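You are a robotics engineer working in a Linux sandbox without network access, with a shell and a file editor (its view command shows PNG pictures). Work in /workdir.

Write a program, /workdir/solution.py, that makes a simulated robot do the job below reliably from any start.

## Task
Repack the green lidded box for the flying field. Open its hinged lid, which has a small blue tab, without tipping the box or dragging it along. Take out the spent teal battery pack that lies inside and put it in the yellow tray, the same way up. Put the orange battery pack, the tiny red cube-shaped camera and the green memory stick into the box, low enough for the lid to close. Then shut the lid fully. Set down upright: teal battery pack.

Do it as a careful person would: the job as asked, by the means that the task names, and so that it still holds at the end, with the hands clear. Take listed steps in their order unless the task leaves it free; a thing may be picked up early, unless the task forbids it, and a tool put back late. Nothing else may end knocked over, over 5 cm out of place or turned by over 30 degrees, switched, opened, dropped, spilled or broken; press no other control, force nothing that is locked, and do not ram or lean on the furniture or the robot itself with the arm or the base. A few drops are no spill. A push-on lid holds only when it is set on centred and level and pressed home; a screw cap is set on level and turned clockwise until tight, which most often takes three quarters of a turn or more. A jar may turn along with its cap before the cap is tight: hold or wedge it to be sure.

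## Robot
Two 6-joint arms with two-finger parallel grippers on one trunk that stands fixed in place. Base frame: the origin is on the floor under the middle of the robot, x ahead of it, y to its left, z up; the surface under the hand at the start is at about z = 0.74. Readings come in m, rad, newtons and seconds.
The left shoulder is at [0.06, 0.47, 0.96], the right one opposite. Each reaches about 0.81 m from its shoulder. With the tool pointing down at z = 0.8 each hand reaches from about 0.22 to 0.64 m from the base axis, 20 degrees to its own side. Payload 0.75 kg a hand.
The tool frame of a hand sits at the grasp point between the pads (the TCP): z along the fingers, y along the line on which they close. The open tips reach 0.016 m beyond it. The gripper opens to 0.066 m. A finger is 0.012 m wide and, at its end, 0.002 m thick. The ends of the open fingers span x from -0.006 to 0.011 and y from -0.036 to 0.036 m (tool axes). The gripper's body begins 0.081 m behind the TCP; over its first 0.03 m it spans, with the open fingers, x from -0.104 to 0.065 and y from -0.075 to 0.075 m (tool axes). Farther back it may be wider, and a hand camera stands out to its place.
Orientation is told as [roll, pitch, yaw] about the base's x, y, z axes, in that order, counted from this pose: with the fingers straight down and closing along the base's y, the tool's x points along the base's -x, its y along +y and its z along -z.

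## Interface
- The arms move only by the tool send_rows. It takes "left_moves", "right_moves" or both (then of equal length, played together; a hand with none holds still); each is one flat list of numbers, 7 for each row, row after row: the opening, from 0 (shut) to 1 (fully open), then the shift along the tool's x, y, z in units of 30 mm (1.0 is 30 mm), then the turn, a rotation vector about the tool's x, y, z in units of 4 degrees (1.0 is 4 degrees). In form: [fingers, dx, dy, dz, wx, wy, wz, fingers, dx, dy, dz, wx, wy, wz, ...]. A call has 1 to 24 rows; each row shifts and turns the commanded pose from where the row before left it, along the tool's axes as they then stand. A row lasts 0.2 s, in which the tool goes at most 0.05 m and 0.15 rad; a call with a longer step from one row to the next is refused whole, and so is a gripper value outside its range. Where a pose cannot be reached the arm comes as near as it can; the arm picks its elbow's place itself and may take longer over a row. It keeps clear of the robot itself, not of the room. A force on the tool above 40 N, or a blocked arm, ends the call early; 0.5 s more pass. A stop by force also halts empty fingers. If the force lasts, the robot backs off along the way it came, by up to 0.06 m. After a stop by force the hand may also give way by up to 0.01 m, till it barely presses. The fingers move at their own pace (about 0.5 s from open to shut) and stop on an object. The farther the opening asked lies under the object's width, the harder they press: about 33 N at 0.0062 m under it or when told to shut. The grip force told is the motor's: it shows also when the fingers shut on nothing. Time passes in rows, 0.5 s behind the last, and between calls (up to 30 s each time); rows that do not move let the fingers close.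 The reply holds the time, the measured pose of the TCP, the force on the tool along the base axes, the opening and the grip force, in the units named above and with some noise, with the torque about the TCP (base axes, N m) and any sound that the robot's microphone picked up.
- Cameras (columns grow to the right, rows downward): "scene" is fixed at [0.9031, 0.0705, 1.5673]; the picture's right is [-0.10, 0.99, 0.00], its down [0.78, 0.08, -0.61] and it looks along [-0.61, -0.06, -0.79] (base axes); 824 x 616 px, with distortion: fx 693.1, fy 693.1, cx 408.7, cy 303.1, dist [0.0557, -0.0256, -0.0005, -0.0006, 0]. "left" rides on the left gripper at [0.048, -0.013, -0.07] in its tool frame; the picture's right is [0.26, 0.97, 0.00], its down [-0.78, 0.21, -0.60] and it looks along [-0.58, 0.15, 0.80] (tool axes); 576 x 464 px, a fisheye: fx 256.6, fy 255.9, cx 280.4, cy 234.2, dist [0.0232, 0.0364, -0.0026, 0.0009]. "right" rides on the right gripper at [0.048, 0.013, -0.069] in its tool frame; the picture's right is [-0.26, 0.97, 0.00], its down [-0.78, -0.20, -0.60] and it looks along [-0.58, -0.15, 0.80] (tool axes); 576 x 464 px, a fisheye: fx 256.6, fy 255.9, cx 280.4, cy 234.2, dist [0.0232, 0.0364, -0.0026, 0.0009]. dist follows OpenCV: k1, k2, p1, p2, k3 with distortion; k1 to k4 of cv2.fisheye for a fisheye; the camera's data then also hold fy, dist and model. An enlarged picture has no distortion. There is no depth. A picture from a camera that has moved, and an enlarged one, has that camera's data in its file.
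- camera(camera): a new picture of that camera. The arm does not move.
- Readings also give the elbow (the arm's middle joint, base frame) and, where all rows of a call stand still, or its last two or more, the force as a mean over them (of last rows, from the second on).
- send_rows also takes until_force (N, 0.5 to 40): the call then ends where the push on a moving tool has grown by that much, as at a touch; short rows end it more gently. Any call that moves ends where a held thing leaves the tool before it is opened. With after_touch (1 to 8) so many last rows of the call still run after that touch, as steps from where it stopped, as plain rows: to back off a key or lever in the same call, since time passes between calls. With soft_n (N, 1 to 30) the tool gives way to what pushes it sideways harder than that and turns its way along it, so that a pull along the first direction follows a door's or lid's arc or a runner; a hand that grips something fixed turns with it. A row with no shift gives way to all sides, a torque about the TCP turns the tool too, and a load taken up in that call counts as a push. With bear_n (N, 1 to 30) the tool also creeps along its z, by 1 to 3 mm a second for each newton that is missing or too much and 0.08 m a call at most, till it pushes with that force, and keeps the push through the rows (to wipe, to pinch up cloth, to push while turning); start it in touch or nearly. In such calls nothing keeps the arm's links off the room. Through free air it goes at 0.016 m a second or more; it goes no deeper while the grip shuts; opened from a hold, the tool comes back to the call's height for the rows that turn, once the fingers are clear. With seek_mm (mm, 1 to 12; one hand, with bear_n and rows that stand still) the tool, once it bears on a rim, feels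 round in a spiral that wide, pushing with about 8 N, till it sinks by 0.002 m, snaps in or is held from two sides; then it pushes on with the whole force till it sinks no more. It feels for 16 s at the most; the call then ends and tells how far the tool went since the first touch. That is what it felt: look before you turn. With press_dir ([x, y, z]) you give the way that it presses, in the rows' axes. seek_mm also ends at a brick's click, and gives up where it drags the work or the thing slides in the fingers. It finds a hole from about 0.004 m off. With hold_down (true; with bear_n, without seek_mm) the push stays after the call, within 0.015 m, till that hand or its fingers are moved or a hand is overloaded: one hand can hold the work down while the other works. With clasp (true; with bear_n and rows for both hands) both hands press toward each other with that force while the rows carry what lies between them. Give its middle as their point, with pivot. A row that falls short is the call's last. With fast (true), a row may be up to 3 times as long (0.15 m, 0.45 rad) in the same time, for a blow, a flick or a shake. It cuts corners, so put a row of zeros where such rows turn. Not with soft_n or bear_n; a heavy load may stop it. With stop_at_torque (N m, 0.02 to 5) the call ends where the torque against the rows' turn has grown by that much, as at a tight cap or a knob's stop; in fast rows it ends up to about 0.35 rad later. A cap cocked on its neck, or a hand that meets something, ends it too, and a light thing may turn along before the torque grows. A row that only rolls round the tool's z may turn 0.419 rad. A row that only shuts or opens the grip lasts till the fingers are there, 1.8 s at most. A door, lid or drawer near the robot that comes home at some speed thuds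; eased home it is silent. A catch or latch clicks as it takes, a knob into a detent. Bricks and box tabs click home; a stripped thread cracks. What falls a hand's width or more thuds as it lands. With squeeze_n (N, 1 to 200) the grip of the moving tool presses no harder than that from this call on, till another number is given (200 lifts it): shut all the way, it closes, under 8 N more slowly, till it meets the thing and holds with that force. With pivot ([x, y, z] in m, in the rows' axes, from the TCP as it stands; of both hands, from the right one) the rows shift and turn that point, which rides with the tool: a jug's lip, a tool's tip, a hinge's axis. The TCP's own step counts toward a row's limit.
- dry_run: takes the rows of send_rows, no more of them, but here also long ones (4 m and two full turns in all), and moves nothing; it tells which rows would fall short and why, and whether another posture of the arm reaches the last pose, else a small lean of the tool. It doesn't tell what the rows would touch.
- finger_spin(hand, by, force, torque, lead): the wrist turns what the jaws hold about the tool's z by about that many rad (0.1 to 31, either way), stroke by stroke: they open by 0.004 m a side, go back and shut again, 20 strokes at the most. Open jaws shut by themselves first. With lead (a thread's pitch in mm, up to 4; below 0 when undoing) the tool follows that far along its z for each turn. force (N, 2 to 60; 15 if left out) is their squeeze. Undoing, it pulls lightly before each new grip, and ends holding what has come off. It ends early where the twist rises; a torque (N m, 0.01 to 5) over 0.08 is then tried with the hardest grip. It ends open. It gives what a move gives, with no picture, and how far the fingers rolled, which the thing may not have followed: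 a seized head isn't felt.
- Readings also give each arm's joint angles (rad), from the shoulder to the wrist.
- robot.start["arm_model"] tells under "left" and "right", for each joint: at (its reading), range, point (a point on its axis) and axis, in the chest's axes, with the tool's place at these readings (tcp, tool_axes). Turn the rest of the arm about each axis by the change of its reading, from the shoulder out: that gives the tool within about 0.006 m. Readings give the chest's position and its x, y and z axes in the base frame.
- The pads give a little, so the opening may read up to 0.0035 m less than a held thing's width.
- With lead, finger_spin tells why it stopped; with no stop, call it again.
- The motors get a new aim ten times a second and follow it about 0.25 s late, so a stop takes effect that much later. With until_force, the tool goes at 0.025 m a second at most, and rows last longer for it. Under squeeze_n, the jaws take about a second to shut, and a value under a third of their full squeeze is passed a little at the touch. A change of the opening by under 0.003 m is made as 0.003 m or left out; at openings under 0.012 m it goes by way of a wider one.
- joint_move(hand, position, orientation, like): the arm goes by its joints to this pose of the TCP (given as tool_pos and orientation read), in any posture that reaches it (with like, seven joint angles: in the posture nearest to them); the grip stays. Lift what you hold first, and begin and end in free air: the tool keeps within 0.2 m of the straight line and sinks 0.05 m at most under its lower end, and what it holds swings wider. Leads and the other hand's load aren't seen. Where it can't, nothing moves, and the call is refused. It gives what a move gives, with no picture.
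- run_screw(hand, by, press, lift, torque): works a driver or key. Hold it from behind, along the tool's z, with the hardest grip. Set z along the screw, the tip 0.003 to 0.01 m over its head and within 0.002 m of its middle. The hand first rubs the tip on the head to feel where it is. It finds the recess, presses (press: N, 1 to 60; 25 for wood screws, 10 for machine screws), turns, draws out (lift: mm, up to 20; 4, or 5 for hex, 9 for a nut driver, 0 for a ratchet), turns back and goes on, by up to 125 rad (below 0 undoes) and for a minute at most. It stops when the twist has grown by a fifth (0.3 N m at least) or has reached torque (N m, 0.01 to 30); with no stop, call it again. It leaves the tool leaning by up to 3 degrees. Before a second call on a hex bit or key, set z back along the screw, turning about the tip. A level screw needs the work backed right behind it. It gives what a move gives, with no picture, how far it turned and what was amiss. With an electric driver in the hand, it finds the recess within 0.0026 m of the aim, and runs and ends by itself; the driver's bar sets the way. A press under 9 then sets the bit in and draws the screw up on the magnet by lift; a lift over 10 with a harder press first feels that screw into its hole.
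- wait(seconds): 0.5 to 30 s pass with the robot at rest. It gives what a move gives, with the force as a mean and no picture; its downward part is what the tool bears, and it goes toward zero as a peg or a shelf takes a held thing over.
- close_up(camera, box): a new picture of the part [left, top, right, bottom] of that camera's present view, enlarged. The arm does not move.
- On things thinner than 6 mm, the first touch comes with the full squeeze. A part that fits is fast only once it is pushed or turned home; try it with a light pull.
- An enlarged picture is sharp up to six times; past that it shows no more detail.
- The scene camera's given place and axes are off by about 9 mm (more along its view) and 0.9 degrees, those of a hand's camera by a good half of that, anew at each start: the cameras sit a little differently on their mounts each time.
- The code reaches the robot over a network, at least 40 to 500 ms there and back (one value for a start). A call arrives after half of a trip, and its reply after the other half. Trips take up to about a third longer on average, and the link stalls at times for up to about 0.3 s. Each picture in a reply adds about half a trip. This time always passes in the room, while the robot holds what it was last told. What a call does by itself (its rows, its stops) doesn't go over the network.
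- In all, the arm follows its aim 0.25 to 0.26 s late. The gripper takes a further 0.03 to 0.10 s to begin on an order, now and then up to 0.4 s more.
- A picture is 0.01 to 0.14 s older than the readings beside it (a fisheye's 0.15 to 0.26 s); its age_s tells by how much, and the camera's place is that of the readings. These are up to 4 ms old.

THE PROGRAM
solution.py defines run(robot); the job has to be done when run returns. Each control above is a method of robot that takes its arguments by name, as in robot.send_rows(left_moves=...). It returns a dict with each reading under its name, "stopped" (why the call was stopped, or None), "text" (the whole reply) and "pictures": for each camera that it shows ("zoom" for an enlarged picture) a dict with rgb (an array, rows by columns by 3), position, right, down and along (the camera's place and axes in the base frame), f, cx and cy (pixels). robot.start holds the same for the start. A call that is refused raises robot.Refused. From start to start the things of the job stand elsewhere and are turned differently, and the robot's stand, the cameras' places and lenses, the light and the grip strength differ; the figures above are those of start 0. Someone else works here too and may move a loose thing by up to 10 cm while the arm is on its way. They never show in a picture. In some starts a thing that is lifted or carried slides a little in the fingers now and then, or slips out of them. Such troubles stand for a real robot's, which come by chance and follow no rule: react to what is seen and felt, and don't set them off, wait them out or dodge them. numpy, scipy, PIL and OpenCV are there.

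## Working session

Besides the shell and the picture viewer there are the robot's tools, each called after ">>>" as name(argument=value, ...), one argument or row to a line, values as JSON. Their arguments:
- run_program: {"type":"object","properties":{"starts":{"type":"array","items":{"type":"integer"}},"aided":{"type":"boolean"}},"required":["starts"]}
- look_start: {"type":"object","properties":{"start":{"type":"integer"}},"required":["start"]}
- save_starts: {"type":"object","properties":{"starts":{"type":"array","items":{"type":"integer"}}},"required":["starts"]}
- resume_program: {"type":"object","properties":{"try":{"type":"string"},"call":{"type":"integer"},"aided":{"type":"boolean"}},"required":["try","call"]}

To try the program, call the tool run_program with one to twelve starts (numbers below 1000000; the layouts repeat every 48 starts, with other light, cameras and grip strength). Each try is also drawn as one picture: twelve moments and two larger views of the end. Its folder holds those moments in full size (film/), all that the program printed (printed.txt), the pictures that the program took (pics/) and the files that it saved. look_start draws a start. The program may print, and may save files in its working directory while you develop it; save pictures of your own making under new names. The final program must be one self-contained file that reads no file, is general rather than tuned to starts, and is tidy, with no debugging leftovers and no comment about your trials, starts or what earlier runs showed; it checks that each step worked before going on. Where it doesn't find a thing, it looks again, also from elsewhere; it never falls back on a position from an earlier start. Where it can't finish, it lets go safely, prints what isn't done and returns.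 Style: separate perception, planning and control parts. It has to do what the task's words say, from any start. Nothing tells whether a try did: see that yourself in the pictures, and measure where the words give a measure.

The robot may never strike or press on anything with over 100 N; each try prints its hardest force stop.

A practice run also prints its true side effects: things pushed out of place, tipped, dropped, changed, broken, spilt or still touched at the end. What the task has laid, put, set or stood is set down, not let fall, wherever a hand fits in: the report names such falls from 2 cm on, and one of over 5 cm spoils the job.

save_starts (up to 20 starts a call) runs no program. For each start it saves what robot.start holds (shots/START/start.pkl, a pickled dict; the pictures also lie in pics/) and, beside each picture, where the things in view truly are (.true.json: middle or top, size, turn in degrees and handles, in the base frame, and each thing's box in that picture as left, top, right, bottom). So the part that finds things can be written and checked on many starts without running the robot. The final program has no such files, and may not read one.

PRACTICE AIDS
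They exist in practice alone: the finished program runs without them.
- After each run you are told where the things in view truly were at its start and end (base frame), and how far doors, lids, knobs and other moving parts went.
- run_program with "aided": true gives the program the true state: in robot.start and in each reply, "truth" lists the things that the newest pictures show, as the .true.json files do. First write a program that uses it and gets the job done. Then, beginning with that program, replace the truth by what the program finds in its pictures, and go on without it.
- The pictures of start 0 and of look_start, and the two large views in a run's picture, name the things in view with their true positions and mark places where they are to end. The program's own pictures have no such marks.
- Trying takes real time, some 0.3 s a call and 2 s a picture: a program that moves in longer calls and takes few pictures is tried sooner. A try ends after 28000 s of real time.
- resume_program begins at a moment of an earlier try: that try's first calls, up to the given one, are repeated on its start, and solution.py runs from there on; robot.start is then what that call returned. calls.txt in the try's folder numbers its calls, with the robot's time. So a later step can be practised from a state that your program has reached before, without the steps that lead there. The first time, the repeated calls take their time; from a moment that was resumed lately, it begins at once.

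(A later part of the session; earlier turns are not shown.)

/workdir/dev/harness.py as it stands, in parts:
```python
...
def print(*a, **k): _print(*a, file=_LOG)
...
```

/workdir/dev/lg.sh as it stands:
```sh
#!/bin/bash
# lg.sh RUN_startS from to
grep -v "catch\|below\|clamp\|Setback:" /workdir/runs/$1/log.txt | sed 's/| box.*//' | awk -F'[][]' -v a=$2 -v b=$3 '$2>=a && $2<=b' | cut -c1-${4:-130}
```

>>> resume_program(
  try="049_start138",
  call=105,
  aided=true,
)

```text
start 138: the program ran to its end; ended at 217 s after 15 calls; force stops 0; side effects: none; picture: runs/055_start138/film.png
truly, at the start (base frame, m): battery safe lid middle [0.46, -0.089, 0.813], turned to -0.0 degrees (shut 0.0, open 115.0); yellow reject tray middle [0.278, -0.251, 0.75], turned -171.0 degrees; battery pack middle [0.266, -0.147, 0.759], turned 179.0 degrees; battery safe middle [0.46, -0.088, 0.775], turned 0.0 degrees; mini camera middle [0.296, 0.163, 0.749], turned -103.0 degrees; memory stick middle [0.256, -0.058, 0.744], turned 29.0 degrees; capacitor middle [0.279, 0.282, 0.751], turned 45.0 degrees
truly, at the end (base frame, m): battery safe lid middle [0.454, 0.024, 0.889], turned to 105.9 degrees (shut 0.0, open 115.0); battery pack middle [0.275, -0.251, 0.766], turned -6.0 degrees; yellow reject tray middle [0.278, -0.251, 0.75], turned -171.0 degrees; battery pack middle [0.266, -0.147, 0.759], turned 179.0 degrees; battery safe middle [0.456, -0.082, 0.775], turned 1.0 degrees; mini camera middle [0.296, 0.163, 0.749], turned -103.0 degrees; memory stick middle [0.256, -0.058, 0.744], turned 29.0 degrees; paper cup middle [0.401, 0.345, 0.786], turned 133.0 degrees; capacitor middle [0.337, 0.403, 0.751], turned 96.0 degrees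; capacitor middle [0.279, 0.282, 0.751], turned 45.0 degrees; half-built quadcopter middle [0.563, 0.434, 0.758], turned 63.0 degrees; speed controller middle [0.444, 0.568, 0.743], turned 31.0 degrees; power lead middle [0.34, 0.612, 0.744], turned -82.0 degrees
truly, parts that move: battery safe lid turns from 0 (shut) to 115 (open) degrees: -0 at the start, -0 to 105.9 on the way, 105.9 at the end
start [0.2633, -0.2436, 0.7735] [-0.03, 0.182, 3.07] [0.6, 3.4, 8.3] [-0.51, 0.4, -0.19] 0.265 2.381  [0.275, -0.251, 0.766]
open [0.2638, -0.243, 0.7734] [-0.035, 0.185, 3.063] [1.4, 2.6, 4.9] [-0.02, 0.02, -0.08] 0.265 2.382  [0.275, -0.251, 0.766]
0 [0.263, -0.2439, 0.7717] [-0.03, 0.182, 3.065] [-0.2, 0.9, 6.6] [-0.27, 0.11, -0.14] 0.272 2.382  [0.275, -0.251, 0.766]
1 [0.263, -0.2442, 0.7698] [-0.03, 0.182, 3.065] [0.7, 1.5, 5.9] [-0.34, 0.17, -0.14] 0.278 2.382  [0.275, -0.251, 0.766]
2 [0.2627, -0.2446, 0.7678] [-0.026, 0.18, 3.065] [-1.4, -1.5, 5.9] [-0.35, 0.17, -0.16] 0.284 2.384  [0.275, -0.251, 0.766]
3 [0.263, -0.2441, 0.7671] [-0.028, 0.181, 3.065] [0.7, -0.1, 5.0] [-0.32, 0.17, -0.16] 0.286 2.384  [0.275, -0.251, 0.766]
4 [0.2626, -0.2444, 0.7653] [-0.028, 0.18, 3.065] [-1.2, -1.3, 6.4] [-0.36, 0.16, -0.15] 0.293 2.384  [0.275, -0.251, 0.766]
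5 [0.2629, -0.2442, 0.7636] [-0.028, 0.181, 3.065] [-0.6, -1.4, 6.3] [-0.33, 0.16, -0.15] 0.298 2.384  [0.275, -0.251, 0.766]
6 [0.2629, -0.2443, 0.7615] [-0.028, 0.18, 3.068] [-1.7, -0.6, 7.0] [-0.39, 0.15, -0.13] 0.305 2.384  [0.275, -0.251, 0.766]
7 [0.263, -0.2443, 0.7615] [-0.028, 0.18, 3.068] [-1.8, -0.8, 6.5] [-0.33, 0.12, -0.12] 0.307 2.384  [0.275, -0.251, 0.766]
8 [0.263, -0.2444, 0.7614] [-0.028, 0.18, 3.068] [-1.6, -0.5, 6.7] [-0.33, 0.16, -0.09] 0.307 2.384  [0.275, -0.251, 0.766]
9 [0.263, -0.2444, 0.7613] [-0.028, 0.18, 3.068] [-1.7, -0.1, 5.6] [-0.27, 0.12, -0.14] 0.307 2.384  [0.275, -0.251, 0.766]
10 [0.263, -0.2444, 0.7612] [-0.028, 0.18, 3.068] [-0.8, -0.7, 6.4] [-0.25, 0.1, -0.09] 0.307 2.384  [0.275, -0.251, 0.766]
11 [0.263, -0.2444, 0.7612] [-0.028, 0.18, 3.068] [-1.4, -1.6, 5.7] [-0.21, 0.11, -0.08] 0.307 2.384  [0.275, -0.251, 0.766]
still [0.263, -0.2445, 0.7611] [-0.028, 0.18, 3.068] [-1.3, -1.2, 4.9] [-0.17, 0.08, -0.1] 0.307 2.384  [0.275, -0.251, 0.766]
```

```bash
cd /workdir && cp /tmp/final_049.py solution.py
```

```text
(no output)
```

```bash
cd /workdir && for r in 049 051 053 054 055; do echo == $r; sed -n 101,113p runs/${r}_start138/calls.txt | tr '\n' ';'; echo; done; head -3 runs/049_start138/calls.txt; grep -A16 '^\[10[3-6]\] send' runs/050_start138/texts.txt | grep -v '^left\|^chest' | grep 'send\|pos\|force\|torque\|angles\|allow' | cut -c1-140
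python - <<'E'
from PIL import Image
import glob
W=Image.new('RGB',(1500,560))
for i,r in enumerate(('051','054')):
    f=sorted(glob.glob(f'runs/{r}_start138/pics/*zoom*.png'))[-1]
    W.paste(Image.open(f).resize((750,560)),(750*i,0))
W.save('v/a.png')
E
```

```text
== 049
101 192.9 s send_rows;102 193.7 s send_rows;103 193.8 s camera;104 195.2 s send_rows;105 199.4 s send_rows;106 201.2 s send_rows;107 202.0 s send_rows;108 202.2 s camera;109 203.5 s send_rows;110 204.3 s send_rows;111 208.7 s send_rows;112 210.8 s send_rows;113 211.6 s send_rows;
== 051
101 192.9 s send_rows;102 193.7 s send_rows;103 193.8 s camera;104 195.2 s send_rows;105 199.4 s send_rows;106 201.2 s send_rows;107 202.0 s send_rows;108 202.2 s camera;109 203.5 s send_rows;110 204.3 s send_rows;111 208.7 s send_rows;112 208.8 s camera;113 209.0 s close_up;
== 053
101 192.9 s send_rows;102 193.7 s send_rows;103 193.8 s camera;104 195.2 s send_rows;105 195.2 s camera;
== 054
101 192.9 s send_rows;102 193.7 s send_rows;103 193.8 s camera;104 195.2 s send_rows;105 199.7 s send_rows;106 199.8 s camera;107 200.0 s close_up;
== 055
101 192.9 s send_rows;102 193.7 s send_rows;103 193.8 s camera;104 195.2 s send_rows;105 199.7 s send_rows;106 201.3 s send_rows;107 202.5 s send_rows;108 203.7 s send_rows;109 204.9 s send_rows;110 206.1 s send_rows;111 207.3 s send_rows;112 208.5 s send_rows;113 209.7 s send_rows;
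1 1.8 s joint_move
2 2.6 s joint_move
3 6.6 s send_rows
[103] send_rows t: 191.9
right_tool_pos: [0.2599, -0.2429, 0.8333]
right_wrist_force: [7.2, 12.4, -6.3]
right_torque: [-0.31, 0.25, -0.18]
right_grip_force: 27.0
right_joint angles: [0.939, 0.065, 0.0, 2.36, -0.243, 0.604, -1.943]
[104] send_rows t: 196.5
right_tool_pos: [0.2647, -0.2442, 0.7735]
right_wrist_force: [-0.9, 0.7, 12.0]
right_torque: [-0.55, 0.4, -0.12]
right_grip_force: 27.4
right_joint angles: [0.923, 0.265, 0.0, 2.381, -0.367, 0.393, -1.813]
[105] send_rows t: 197.3
right_tool_pos: [0.2656, -0.2437, 0.7732]
right_wrist_force: [-4.2, -0.3, 19.6]
right_torque: [-0.84, 0.33, -0.22]
right_grip_force: 27.7
right_joint angles: [0.923, 0.267, 0.0, 2.381, -0.377, 0.386, -1.803]
[106] send_rows t: 198.1
right_tool_pos: [0.2667, -0.2432, 0.773]
right_wrist_force: [-7.8, -3.3, 28.2]
right_torque: [-0.82, -0.04, -0.13]
right_grip_force: 27.1
right_joint angles: [0.92, 0.269, 0.0, 2.381, -0.377, 0.379, -1.805]
```

View /workdir/v/a.png

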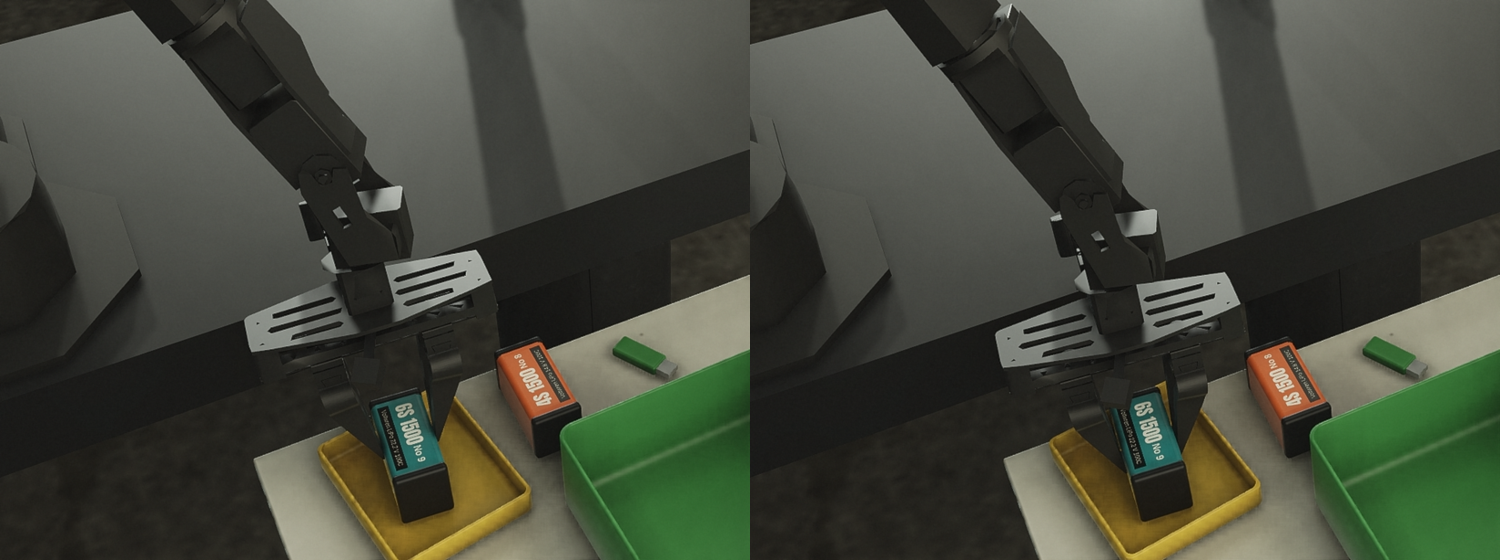

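```bash
cd /workdir && ls runs/053_start138/pics runs/052_start138/pics && python - <<'E'
from PIL import Image, ImageDraw
import glob
fs=['runs/049_start138/pics/126_right.png',sorted(glob.glob('runs/053_start138/pics/*right.png'))[-1]]
W=Image.new('RGB',(1152,464))
for i,f in enumerate(fs):
    im=Image.open(f).convert('RGB'); ImageDraw.Draw(im).text((5,5),f,fill='yellow'); W.paste(im,(576*i,0))
W.save('v/a.png')
E
sed -n 60,100p runs/050_start144/log.txt | sed 's/| box.*//' | cut -c1-170
```

```text
runs/052_start138/pics:
123_right.json
123_right.png

runs/053_start138/pics:
132_right.json
132_right.png
[114] catch 72.2 [-50.3 -85.2  70.9] 69.5 [-50.9  83.4  60.1] A [ -2.6 -90.1] roll 8 | F [  5. -22.   6.] [ 5. 22. -0.] box [-1.  0.  0.] y2 t0 lid 0.9
[115] catch 72.2 [-50.3 -85.4  70.8] 71.4 [-50.9  83.3  60.1] A [ -2.5 -88.8] roll -2 | F [  3. -23.   5.] [ 1. 22.  2.] box [-3.  0.  0.] y3 t0 lid 3.3
[115] clamp 10.0 4.0 
[116] catch 70.8 [-50.9 -85.5  71. ] 71.8 [-51.3  83.2  59.5] A [ -3.  -88.5] roll -5 | F [ -8. -12.   4.] [12.  4. -1.] box [-3.  0.  0.] y3 t0 lid 2.6
[116] clamp 0.0 0.0 
[117] catch 71.0 [-50.6 -85.6  71.2] 72.1 [-50.6  83.   59.8] A [ -2.7 -88.6] roll -1 | F [-1. -1. -1.] [12. -6. -3.] box [-3.  0.  0.] y3 t0 lid 2.6
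[121] see right  box(7,-1,-1)lid2.6/2.6 seam tra(9,-0,-0) ora(7,-1,-1) cam(7,0,3)
[121] stroke right 4.0 58 
[127] led [ 1.3 -1.3 -1.1] 
[129] see scene  box(8,1,-0)lid59.1/58.8 tra(8,-1,0) ora(7,-2,1)
[131] stroke right 3.8 105 
[140] led [-0.7 -1.2 -0.8] 
[142] see scene  box(8,-0,-0)lid105.6/105.7 ora(6,-2,0) tea(8,2,0) sti(12,-3,-0) cam(6,-1,2)
[142] pick teal pack right [180. -40.   0.  12.  -0.   1.] 5.5 6.0 False 
[147] see right  box(7,-0,0)lid105.7/105.7 ora(6,-0,0) tea(7,-0,1) cam(6,-0,2)
[154] see right  box(6,-1,0)lid105.7/105.7 tea(6,-1,-0)
[155] down [-0.2 -1.  -1.6] 
[156] shut 37.1 [ 0.3 -1.1 -1.8] 
[157] !! stopped in row 10 (right hand): the held thing left the tool; the commanded pose is now the measured one [] [-5. -8.  1.] [-1.  0. -3.] box [-3.  4.  0.] y3 t0 l
Setback: the right arm was stopped
[157] SETBACK the right arm was stopped  
[160] see scene  box(7,-1,-0)lid105.8/105.7 tra(7,-0,0) ora(6,-2,1) tea(7,2,1) sti(12,-3,-1) cam(6,-0,2)
[160] pick teal pack right [180. -40.   0.   0.  -0.   0.] 4.1 4.6 False 
[164] see right  box(6,-1,0)lid105.9/105.7 ora(6,-0,1) tea(6,-1,-1) cam(6,-0,1)
[171] see right  box(6,-1,0)lid105.9/105.7 tea(6,-1,-0) cam(5,-0,1)
[172] down [ 0.3 -1.1 -0.3] 
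[173] shut 34.6 [ 1.2 -0.1 -0.2] 
[174] placing [(np.float64(0.5), np.float64(0.742))] 
[179] see right  tra(6,-1,-0) ora(6,-1,-0) cam(6,-0,-0)
[179] placing [(np.float64(0.6), np.float64(0.742))] 
[184] touch [0.3 1.2 0.8] 34.6 
[185] touch [1.1 2.7 3.4] 34.7 
[186] touch [1.2 4.2 6.7] 34.6 
[191] see right  tra(5,-3,-0) ora(6,-1,-0) tea(5,-3,-1) cam(6,-1,-1)
[191] pick orange pack right [  0. -30.   6.  12.   0.   0.] 2.2 12.4 False 
[195] see right  box(7,-1,0)lid105.9/105.7 ora(6,-0,-0) sti(12,-3,-1) cam(6,-0,-2)
[202] see right  ora(7,0,-0) sti(12,-3,-0) cam(6,-0,-2)
[203] down [-1.3 -0.4 -0.5] 
[204] shut 35.5 [-1.3  0.9 -0.2] 
[205] placing [(np.float64(10.3), np.float64(0.744))] 
[209] see right  box(7,-1,0)lid105.9/105.7
```

View /workdir/v/a.png

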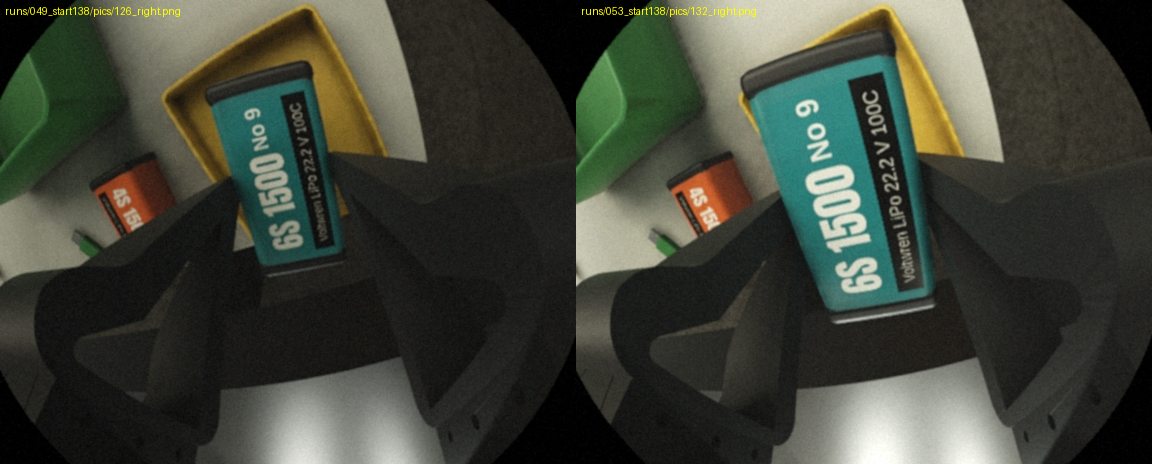

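```bash
cd /workdir && python - <<'E'
import re,glob,collections,numpy as np
tot=collections.Counter(); ev=[]
for f in sorted(glob.glob('runs/04[0-8]_*/log.txt')+glob.glob('runs/050_*/log.txt')):
    cur=None
    for l in open(f):
        m=re.match(r'\[(\d+)\] pick (\w+)(?: pack)? (\w+) \[(.*?)\]',l)
        if m:
            c=np.array(m.group(4).split(),float); cur=(m.group(2),c,int(m.group(1))); first=True
        if cur and re.match(r'\[\d+\] shut',l):
            tot[cur[0],int(cur[1][5]),abs(cur[1][3])>0]+=1; w=l.split()[2]
        if cur and ('held thing left' in l and '!!' in l or 'SETBACK the fingers missed' in l or 'slipped out' in l and 'SETBACK' in l):
            ev.append((cur[0],f[5:-8],cur[1].tolist(),w,l[:75].strip()))
        m=re.match(r'\[(\d+)\] touch \[(.*?)\]',l)
        if m and first:
            first=False
            z=float(m.group(2).split()[2])
            if z>7: ev.append((cur[0],f[5:-8],cur[1].tolist(),w,'EARLY %.0f'%z))
for k in sorted(tot): print(k,tot[k])
for e in sorted(ev): print(e)
E
grep -n "TRAY\|BOX_" src/b_perception.py | head -20; grep -n '"tray"' src/b_perception.py | head -4
```

```text
('camera', 0, np.False_) 74
('camera', 0, np.True_) 26
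('camera', 1, np.False_) 3
('orange', 0, np.False_) 41
('orange', 0, np.True_) 29
('orange', 1, np.False_) 3
('orange', 1, np.True_) 3
('orange', 2, np.False_) 3
('orange', 2, np.True_) 2
('stick', 0, np.False_) 54
('stick', 0, np.True_) 28
('stick', 1, np.True_) 7
('teal', 0, np.False_) 43
('teal', 0, np.True_) 28
('teal', 1, np.True_) 18
('camera', '041_start23', [0.0, 20.0, 8.0, 0.0, 0.0, 0.0], '18.4', 'EARLY 13')
('camera', '041_start26', [180.0, 20.0, 0.0, 0.0, 0.0, 0.0], '9.2', '[202] SETBACK the fingers missed the camera  | box [-4.  4.  0.] y2 t0 lid')
('camera', '041_start28', [0.0, 0.0, -24.0, -12.0, 0.0, 0.0], '19.2', '[165] !! stopped in row 19 (right hand): the held thing left the tool; the')
('camera', '041_start31', [180.0, -20.0, 0.0, 12.0, 0.0, 0.0], '30.5', '[164] SETBACK the fingers missed the camera  | box [-4.  6.  0.] y3 t0 lid')
('camera', '047_start119', [0.0, 10.0, 8.0, 12.0, 0.0, 0.0], '18.0', 'EARLY 396')
('camera', '047_start120', [0.0, -40.0, -8.0, 0.0, 0.0, 0.0], '9.4', '[247] SETBACK the fingers missed the camera  | box [-15.  13.   0.] y9 t0 l')
('camera', '048_start125', [0.0, -30.0, 0.0, 0.0, 0.0, 0.0], '10.1', '[202] SETBACK the fingers missed the camera  | box [0. 5. 0.] y4 t0 lid 104')
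('orange', '042_start35', [180.0, 40.0, 0.0, 0.0, 0.0, 0.0], '34.7', 'EARLY 7')
('orange', '042_start38', [180.0, 0.0, 0.0, 0.0, 0.0, 0.0], '34.6', 'EARLY 24')
('orange', '042_start41', [0.0, -40.0, 0.0, 24.0, 0.0, 0.0], '34.5', 'EARLY 8')
('orange', '043_start44', [0.0, 0.0, -6.0, 0.0, 0.0, 1.0], '35.4', '[149] !! stopped in row 8 (right hand): the held thing left the tool; the c')
('orange', '044_start37', [0.0, -40.0, 0.0, 12.0, -0.0, 0.0], '34.5', 'EARLY 10')
('orange', '044_start39', [180.0, 30.0, 6.0, -24.0, 0.0, 0.0], '35.3', 'EARLY 18')
('orange', '045_start48', [180.0, 0.0, 0.0, 0.0, 0.0, 0.0], '34.3', '[33] !! stopped in row 10 (left hand): the held thing left the tool; the co')
('orange', '050_start144', [0.0, -30.0, 6.0, 12.0, 0.0, 0.0], '35.5', 'EARLY 14')
('stick', '041_start22', [180.0, 30.0, -6.0, 0.0, 0.0, 0.0], '16.4', '[193] !! stopped in row 15 (left hand): the held thing left the tool; the c')
('stick', '043_start46', [0.0, 10.0, 6.0, -12.0, 0.0, 0.0], '16.2', '[206] !! stopped in row 12 (right hand): the held thing left the tool; the')
('stick', '048_start127', [180.0, -20.0, 0.0, 0.0, 0.0, 0.0], '24.1', '[188] SETBACK the fingers missed the stick  | box [-5.  5.  0.] y3 t0 lid 1')
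('stick', '050_start144', [0.0, -40.0, 0.0, 12.0, 0.0, 0.0], '27.7', '[292] SETBACK the fingers missed the stick  | box [-3.  2.  0.] y4 t0 lid 1')
('teal', '042_start41', [0.0, 30.0, 0.0, 12.0, 0.0, 0.0], '35.4', '[98] !! stopped in row 13 (right hand): the held thing left the tool; the c')
('teal', '043_start44', [0.0, -10.0, 0.0, 0.0, 0.0, 0.0], '34.5', '[99] !! stopped in row 10 (right hand): the held thing left the tool; the c')
('teal', '043_start44', [180.0, -10.0, 0.0, 0.0, 0.0, 0.0], '34.5', 'EARLY 10')
('teal', '044_start36', [180.0, 10.0, 0.0, 12.0, -0.0, 1.0], '37.4', 'EARLY 7')
('teal', '045_start70', [180.0, -30.0, 0.0, 12.0, -0.0, 0.0], '35.0', 'EARLY 15')
('teal', '050_start144', [180.0, -40.0, 0.0, 12.0, -0.0, 1.0], '37.1', '[157] !! stopped in row 10 (right hand): the held thing left the tool; the')
8:BOX_HALF = np.array([0.12, 0.08])
9:BOX_HEIGHT, BOX_FLOOR, TRAY_FLOOR = 0.07, 0.004, 0.002
64:        Part(np.vstack([rounded(0.1186, 0.0786, 0.0104, 0.0), rounded(0.12, 0.08, 0.0104, BOX_HEIGHT)])),
372:            return spot, TABLE_Z + BOX_FLOOR, ["green"]
374:            return spot, TABLE_Z + TRAY_FLOOR, ["yellow"]
411:        box, floor, shape = self["box"], TABLE_Z + BOX_FLOOR, SHAPES[name]
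424:            spot, mouth = (picture.on_level(middles[label], floor + z)[0] for z in (0.7 * shape.size[2], BOX_HEIGHT))
442:        wall = box.point(np.stack([x, np.full_like(x, -BOX_HALF[1]), z], -1))
67:    "tray": Shape("yellow", (0.12, 0.10, 0.02), [
373:        if "tray" in self and self["tray"].covers(spot):
493:            if name in ("box", "tray"):
```

```bash
cd /workdir && for a in "047_start120 232 252" "048_start125 188 208" "048_start127 174 200" "050_start144 274 305"; do echo "== $a"; dev/lg.sh $a 150; done; cat dev/mvd.py
```

```text
== 047_start120 232 252
[233] see right  box(-1,9,0)lid107.0/106.2 ora(-1,10,0)
[233] pick camera right [  0 -40  -8   0   0   0] 2.2 7.2 False 
[237] see right  cam(-5,8,0)
[243] see right 
[244] down [-0.5 -0.1  1. ] 
[245] shut 9.4 [-0.7  0.3  0.8] 
[247] SETBACK the fingers missed the camera  
[250] see scene  box(-2,8,0)lid107.0/106.2 tra(0,6,0) ora(-1,9,0) tea(1,5,2) sti(0,11,1) cam(-5,7,1)
[250] pick camera left [0 0 0 0 0 0] 51.0 57.7 True 
== 048_start125 188 208
[191] see right  sti(4,4,0) cam(-1,3,91)
[198] see right  sti(3,4,0) cam(-1,3,91)
[199] down [2.1 1.  3.4] 
[200] shut 10.1 [0.7 0.4 0.6] 
[202] SETBACK the fingers missed the camera  
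[205] see scene  box(1,7,1)lid103.8/104.6 tra(5,3,0) ora(1,7,0) tea(4,4,0) sti(4,4,0) cam(7,6,-86)
[205] pick camera right [180   0   0   0   0   0] 0.0 4.7 False 
== 048_start127 174 200
[174] see right  box(5,2,-0)lid105.5/106.0 ora(3,1,0) cam(5,1,-1)
[174] pick stick right [180. -20.   0.   0.   0.   0.] 0.3 1.5 False 
[179] see right  box(5,2,0)lid105.5/106.0 tra(5,1,0) tea(5,-1,0) sti(4,-5,0)
[184] see right  box(5,2,0)lid105.5/106.0 tra(4,1,0) tea(4,-2,0) sti(4,-5,-0)
[185] down [-0.8  0.3  1.9] 
[186] !! stopped in row 1 (right hand): the force on the tool passed its limit at 40 N (the readings are from after the [] [-0.  3. -1.] [ 0. -0.  0.]
[186] shut 24.1 [0. 0. 0.] 
[188] SETBACK the fingers missed the stick  
[191] see scene  box(5,2,0)lid105.6/106.0 tra(5,-2,0) ora(4,2,-1) tea(3,0,-0) sti(5,-7,-1) cam(5,1,-1)
[191] pick stick right [  0. -20.   0.   0.   0.   0.] 0.3 1.9 False 
[194] see right  box(5,2,-0)lid105.5/106.0 sti(3,-7,0)
== 050_start144 274 305
[276] see left  box(8,-1,-1)lid105.9/105.9 tra(7,1,0) sti(7,5,0)
[278] pick stick right [  0. -40.   0.  12.   0.   0.] 1.8 13.3 False 
[282] see right  box(8,-1,-1)lid105.9/105.9 sti(8,7,0)
[288] see right  sti(9,9,0)
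[289] down [1.1 0.5 1.8] 
[290] !! stopped in row 1 (right hand): the force on the tool passed its limit at 40 N (the readings are from after the [] [-1.  1.  0.] [-1.  1. -3.]
[290] shut 27.7 [0. 0. 0.] 
[292] SETBACK the fingers missed the stick  
[295] see scene  box(7,-1,-1)lid105.9/105.9 tra(6,1,-0) ora(7,-1,0) tea(7,-1,1) sti(6,5,-1) cam(7,-2,-87)
[295] pick stick right [  0. -50.   0.  12.   0.   0.] 2.4 13.0 False 
[299] see right  box(7,-1,-1)lid105.9/105.9 sti(5,5,-0)
[305] see right  sti(5,6,-0)
# when did things move: mvd.py RUN name
import sys,pickle,numpy as np
sys.path.insert(0,'/workdir')
st,ev=pickle.load(open(f'/workdir/runs/{sys.argv[1]}/events.pkl','rb'))
last={}
for e in ev:
    for n,t in e[3].items():
        if len(sys.argv)>2 and not any(a in n for a in sys.argv[2:]): continue
        v=np.r_[np.array(t['centre'])*1e3,t['yaw'],t['tilt']]
        if n not in last or abs(v-last[n]).max()>2.5:
            print(e[4],n,v.round(0)); last[n]=v
```

```bash
cd /workdir && python dev/mvd.py 047_start120 "mini camera" | cut -c1-150| head -12; echo; python dev/mvd.py 048_start125 "mini camera" | cut -c1-150 | head -12; echo;  python dev/mvd.py 048_start127 "memory stick" | cut -c1-150 | head; echo; python dev/mvd.py 050_start144 "memory stick" | cut -c1-150 | head; for a in "048_start127 18[5-7]" "050_start144 2\(89\|90\|91\)"; do set -- $a; grep -A20 "^\[$2\] send" runs/$1/texts.txt | grep 'send\|_pos\|wrist_force\|torque\|angles\|width\|stopped' | cut -c1-140; done
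```

```text
0 mini camera [320. 155. 749. 174.   0.]
243 mini camera [348. 225. 749. 175.   0.]
264 mini camera [273.  37. 810. 150.   0.]
271 mini camera [271.  37. 749. 150.   0.]
289 mini camera [270.  36. 752. 160.  11.]
294 mini camera [ 492. -120.  847.   96.   20.]
303 mini camera [ 497. -115.  753.  103.    0.]
366 mini camera [ 491. -118.  753.  102.    0.]

0 mini camera [413.  92. 749. -81.   0.]
162 mini camera [414.  95. 750. -96.   0.]
169 mini camera [269. -36. 807. 162.   1.]
178 mini camera [269. -39. 749. 162.   0.]
200 mini camera [301. -55. 749. 162.  90.]
219 mini camera [301. -56. 750. 115.  90.]
223 mini camera [454. -73. 845. -86.  90.]
230 mini camera [449. -67. 753.  73.  90.]
271 mini camera [449. -66. 753.  88.  90.]
273 mini camera [449. -66. 753.  61.  90.]
281 mini camera [449. -66. 753.  99.  90.]
291 mini camera [448. -65. 753.  43.  90.]

0 memory stick [ 376. -156.  744.   76.    0.]
186 memory stick [ 373. -153.  744.   76.    0.]
208 memory stick [514. -54. 842.  62.  10.]
216 memory stick [515. -55. 748.  63.   0.]

0 memory stick [389. 197. 744. 147.   0.]
261 memory stick [388. 193. 744. 161.   0.]
266 memory stick [ 275.   17.  802. -103.    0.]
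273 memory stick [ 277.   17.  744. -104.    0.]
290 memory stick [279.  14. 744. -90.   0.]
307 memory stick [285.  17. 744. -77.   0.]
312 memory stick [ 527.    4.  845. -144.    1.]
320 memory stick [ 545.   22.  786. -144.    0.]
[185] send_rows t: 327.7
left_tool_pos: [0.3633, 0.3943, 1.0774]
left_wrist_force: [-0.7, -0.4, -0.6]
left_torque: [-0.02, -0.02, -0.01]
left_width: 0.0
left_joint angles: [0.248, -0.218, 0.0, 1.754, -0.003, 1.508, 0.002]
right_tool_pos: [0.3754, -0.173, 0.7565]
right_wrist_force: [-9.5, -9.3, 11.3]
right_torque: [-0.15, 0.39, 0.25]
right_width: 0.0331
right_joint angles: [0.644, 0.538, 0.0, 1.979, 0.62, 0.433, 1.932]
[186] send_rows t: 328.6
left_tool_pos: [0.3633, 0.3943, 1.0774]
left_wrist_force: [0.2, -0.1, 0.4]
left_torque: [0.02, -0.02, -0.02]
left_width: 0.0
left_joint angles: [0.248, -0.218, 0.0, 1.754, -0.003, 1.508, 0.002]
right_tool_pos: [0.3738, -0.171, 0.7565]
right_wrist_force: [-0.4, 2.8, -1.2]
right_torque: [0.05, -0.43, -0.13]
right_width: 0.0241
right_joint angles: [0.648, 0.538, 0.0, 1.979, 0.623, 0.433, 1.929]
[187] send_rows t: 329.8
left_tool_pos: [0.3633, 0.3943, 1.0774]
left_wrist_force: [-0.3, 0.2, 0.3]
left_torque: [0.01, -0.02, 0.02]
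left_width: 0.0
left_joint angles: [0.248, -0.218, 0.0, 1.754, -0.003, 1.508, 0.002]
right_tool_pos: [0.3735, -0.1716, 0.7563]
right_wrist_force: [1.8, 1.3, -8.0]
right_torque: [0.05, 0.19, -0.02]
right_width: 0.0321
right_joint angles: [0.648, 0.538, 0.0, 1.979, 0.616, 0.436, 1.937]
[289] send_rows t: 595.7
left_tool_pos: [0.3645, 0.3888, 1.0758]
left_wrist_force: [4.9, -2.7, 0.6]
left_torque: [0.05, 0.14, 0.02]
left_width: 0.028
left_joint angles: [0.253, -0.215, 0.0, 1.758, 0.012, 1.494, -0.002]
right_tool_pos: [0.2894, 0.0216, 0.7598]
right_wrist_force: [-7.0, -14.7, 12.6]
right_torque: [0.08, 0.21, 0.18]
right_width: 0.0358
right_joint angles: [1.012, 0.714, 0.0, 1.773, 1.569, 0.337, -1.927]
[290] send_rows t: 596.5
left_tool_pos: [0.3644, 0.3889, 1.0759]
left_wrist_force: [-0.9, 1.3, -2.7]
left_torque: [-0.17, -0.34, -0.04]
left_width: 0.028
left_joint angles: [0.253, -0.215, 0.0, 1.758, 0.01, 1.494, -0.002]
right_tool_pos: [0.2863, 0.0231, 0.7599]
right_wrist_force: [-1.1, 1.4, 0.1]
right_torque: [-0.01, -0.02, -0.1]
right_width: 0.0277
right_joint angles: [1.018, 0.714, 0.0, 1.772, 1.559, 0.337, -1.915]
[291] send_rows t: 597.7
left_tool_pos: [0.3644, 0.3889, 1.0759]
left_wrist_force: [-1.5, -0.4, -2.0]
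left_torque: [-0.18, -0.31, 0.0]
left_width: 0.028
left_joint angles: [0.253, -0.215, 0.0, 1.758, 0.01, 1.494, -0.002]
right_tool_pos: [0.2886, 0.0224, 0.7606]
right_wrist_force: [-2.7, -0.3, -8.2]
right_torque: [-0.11, -0.26, -0.31]
right_width: 0.0358
right_joint angles: [1.012, 0.714, 0.0, 1.772, 1.559, 0.34, -1.916]
```

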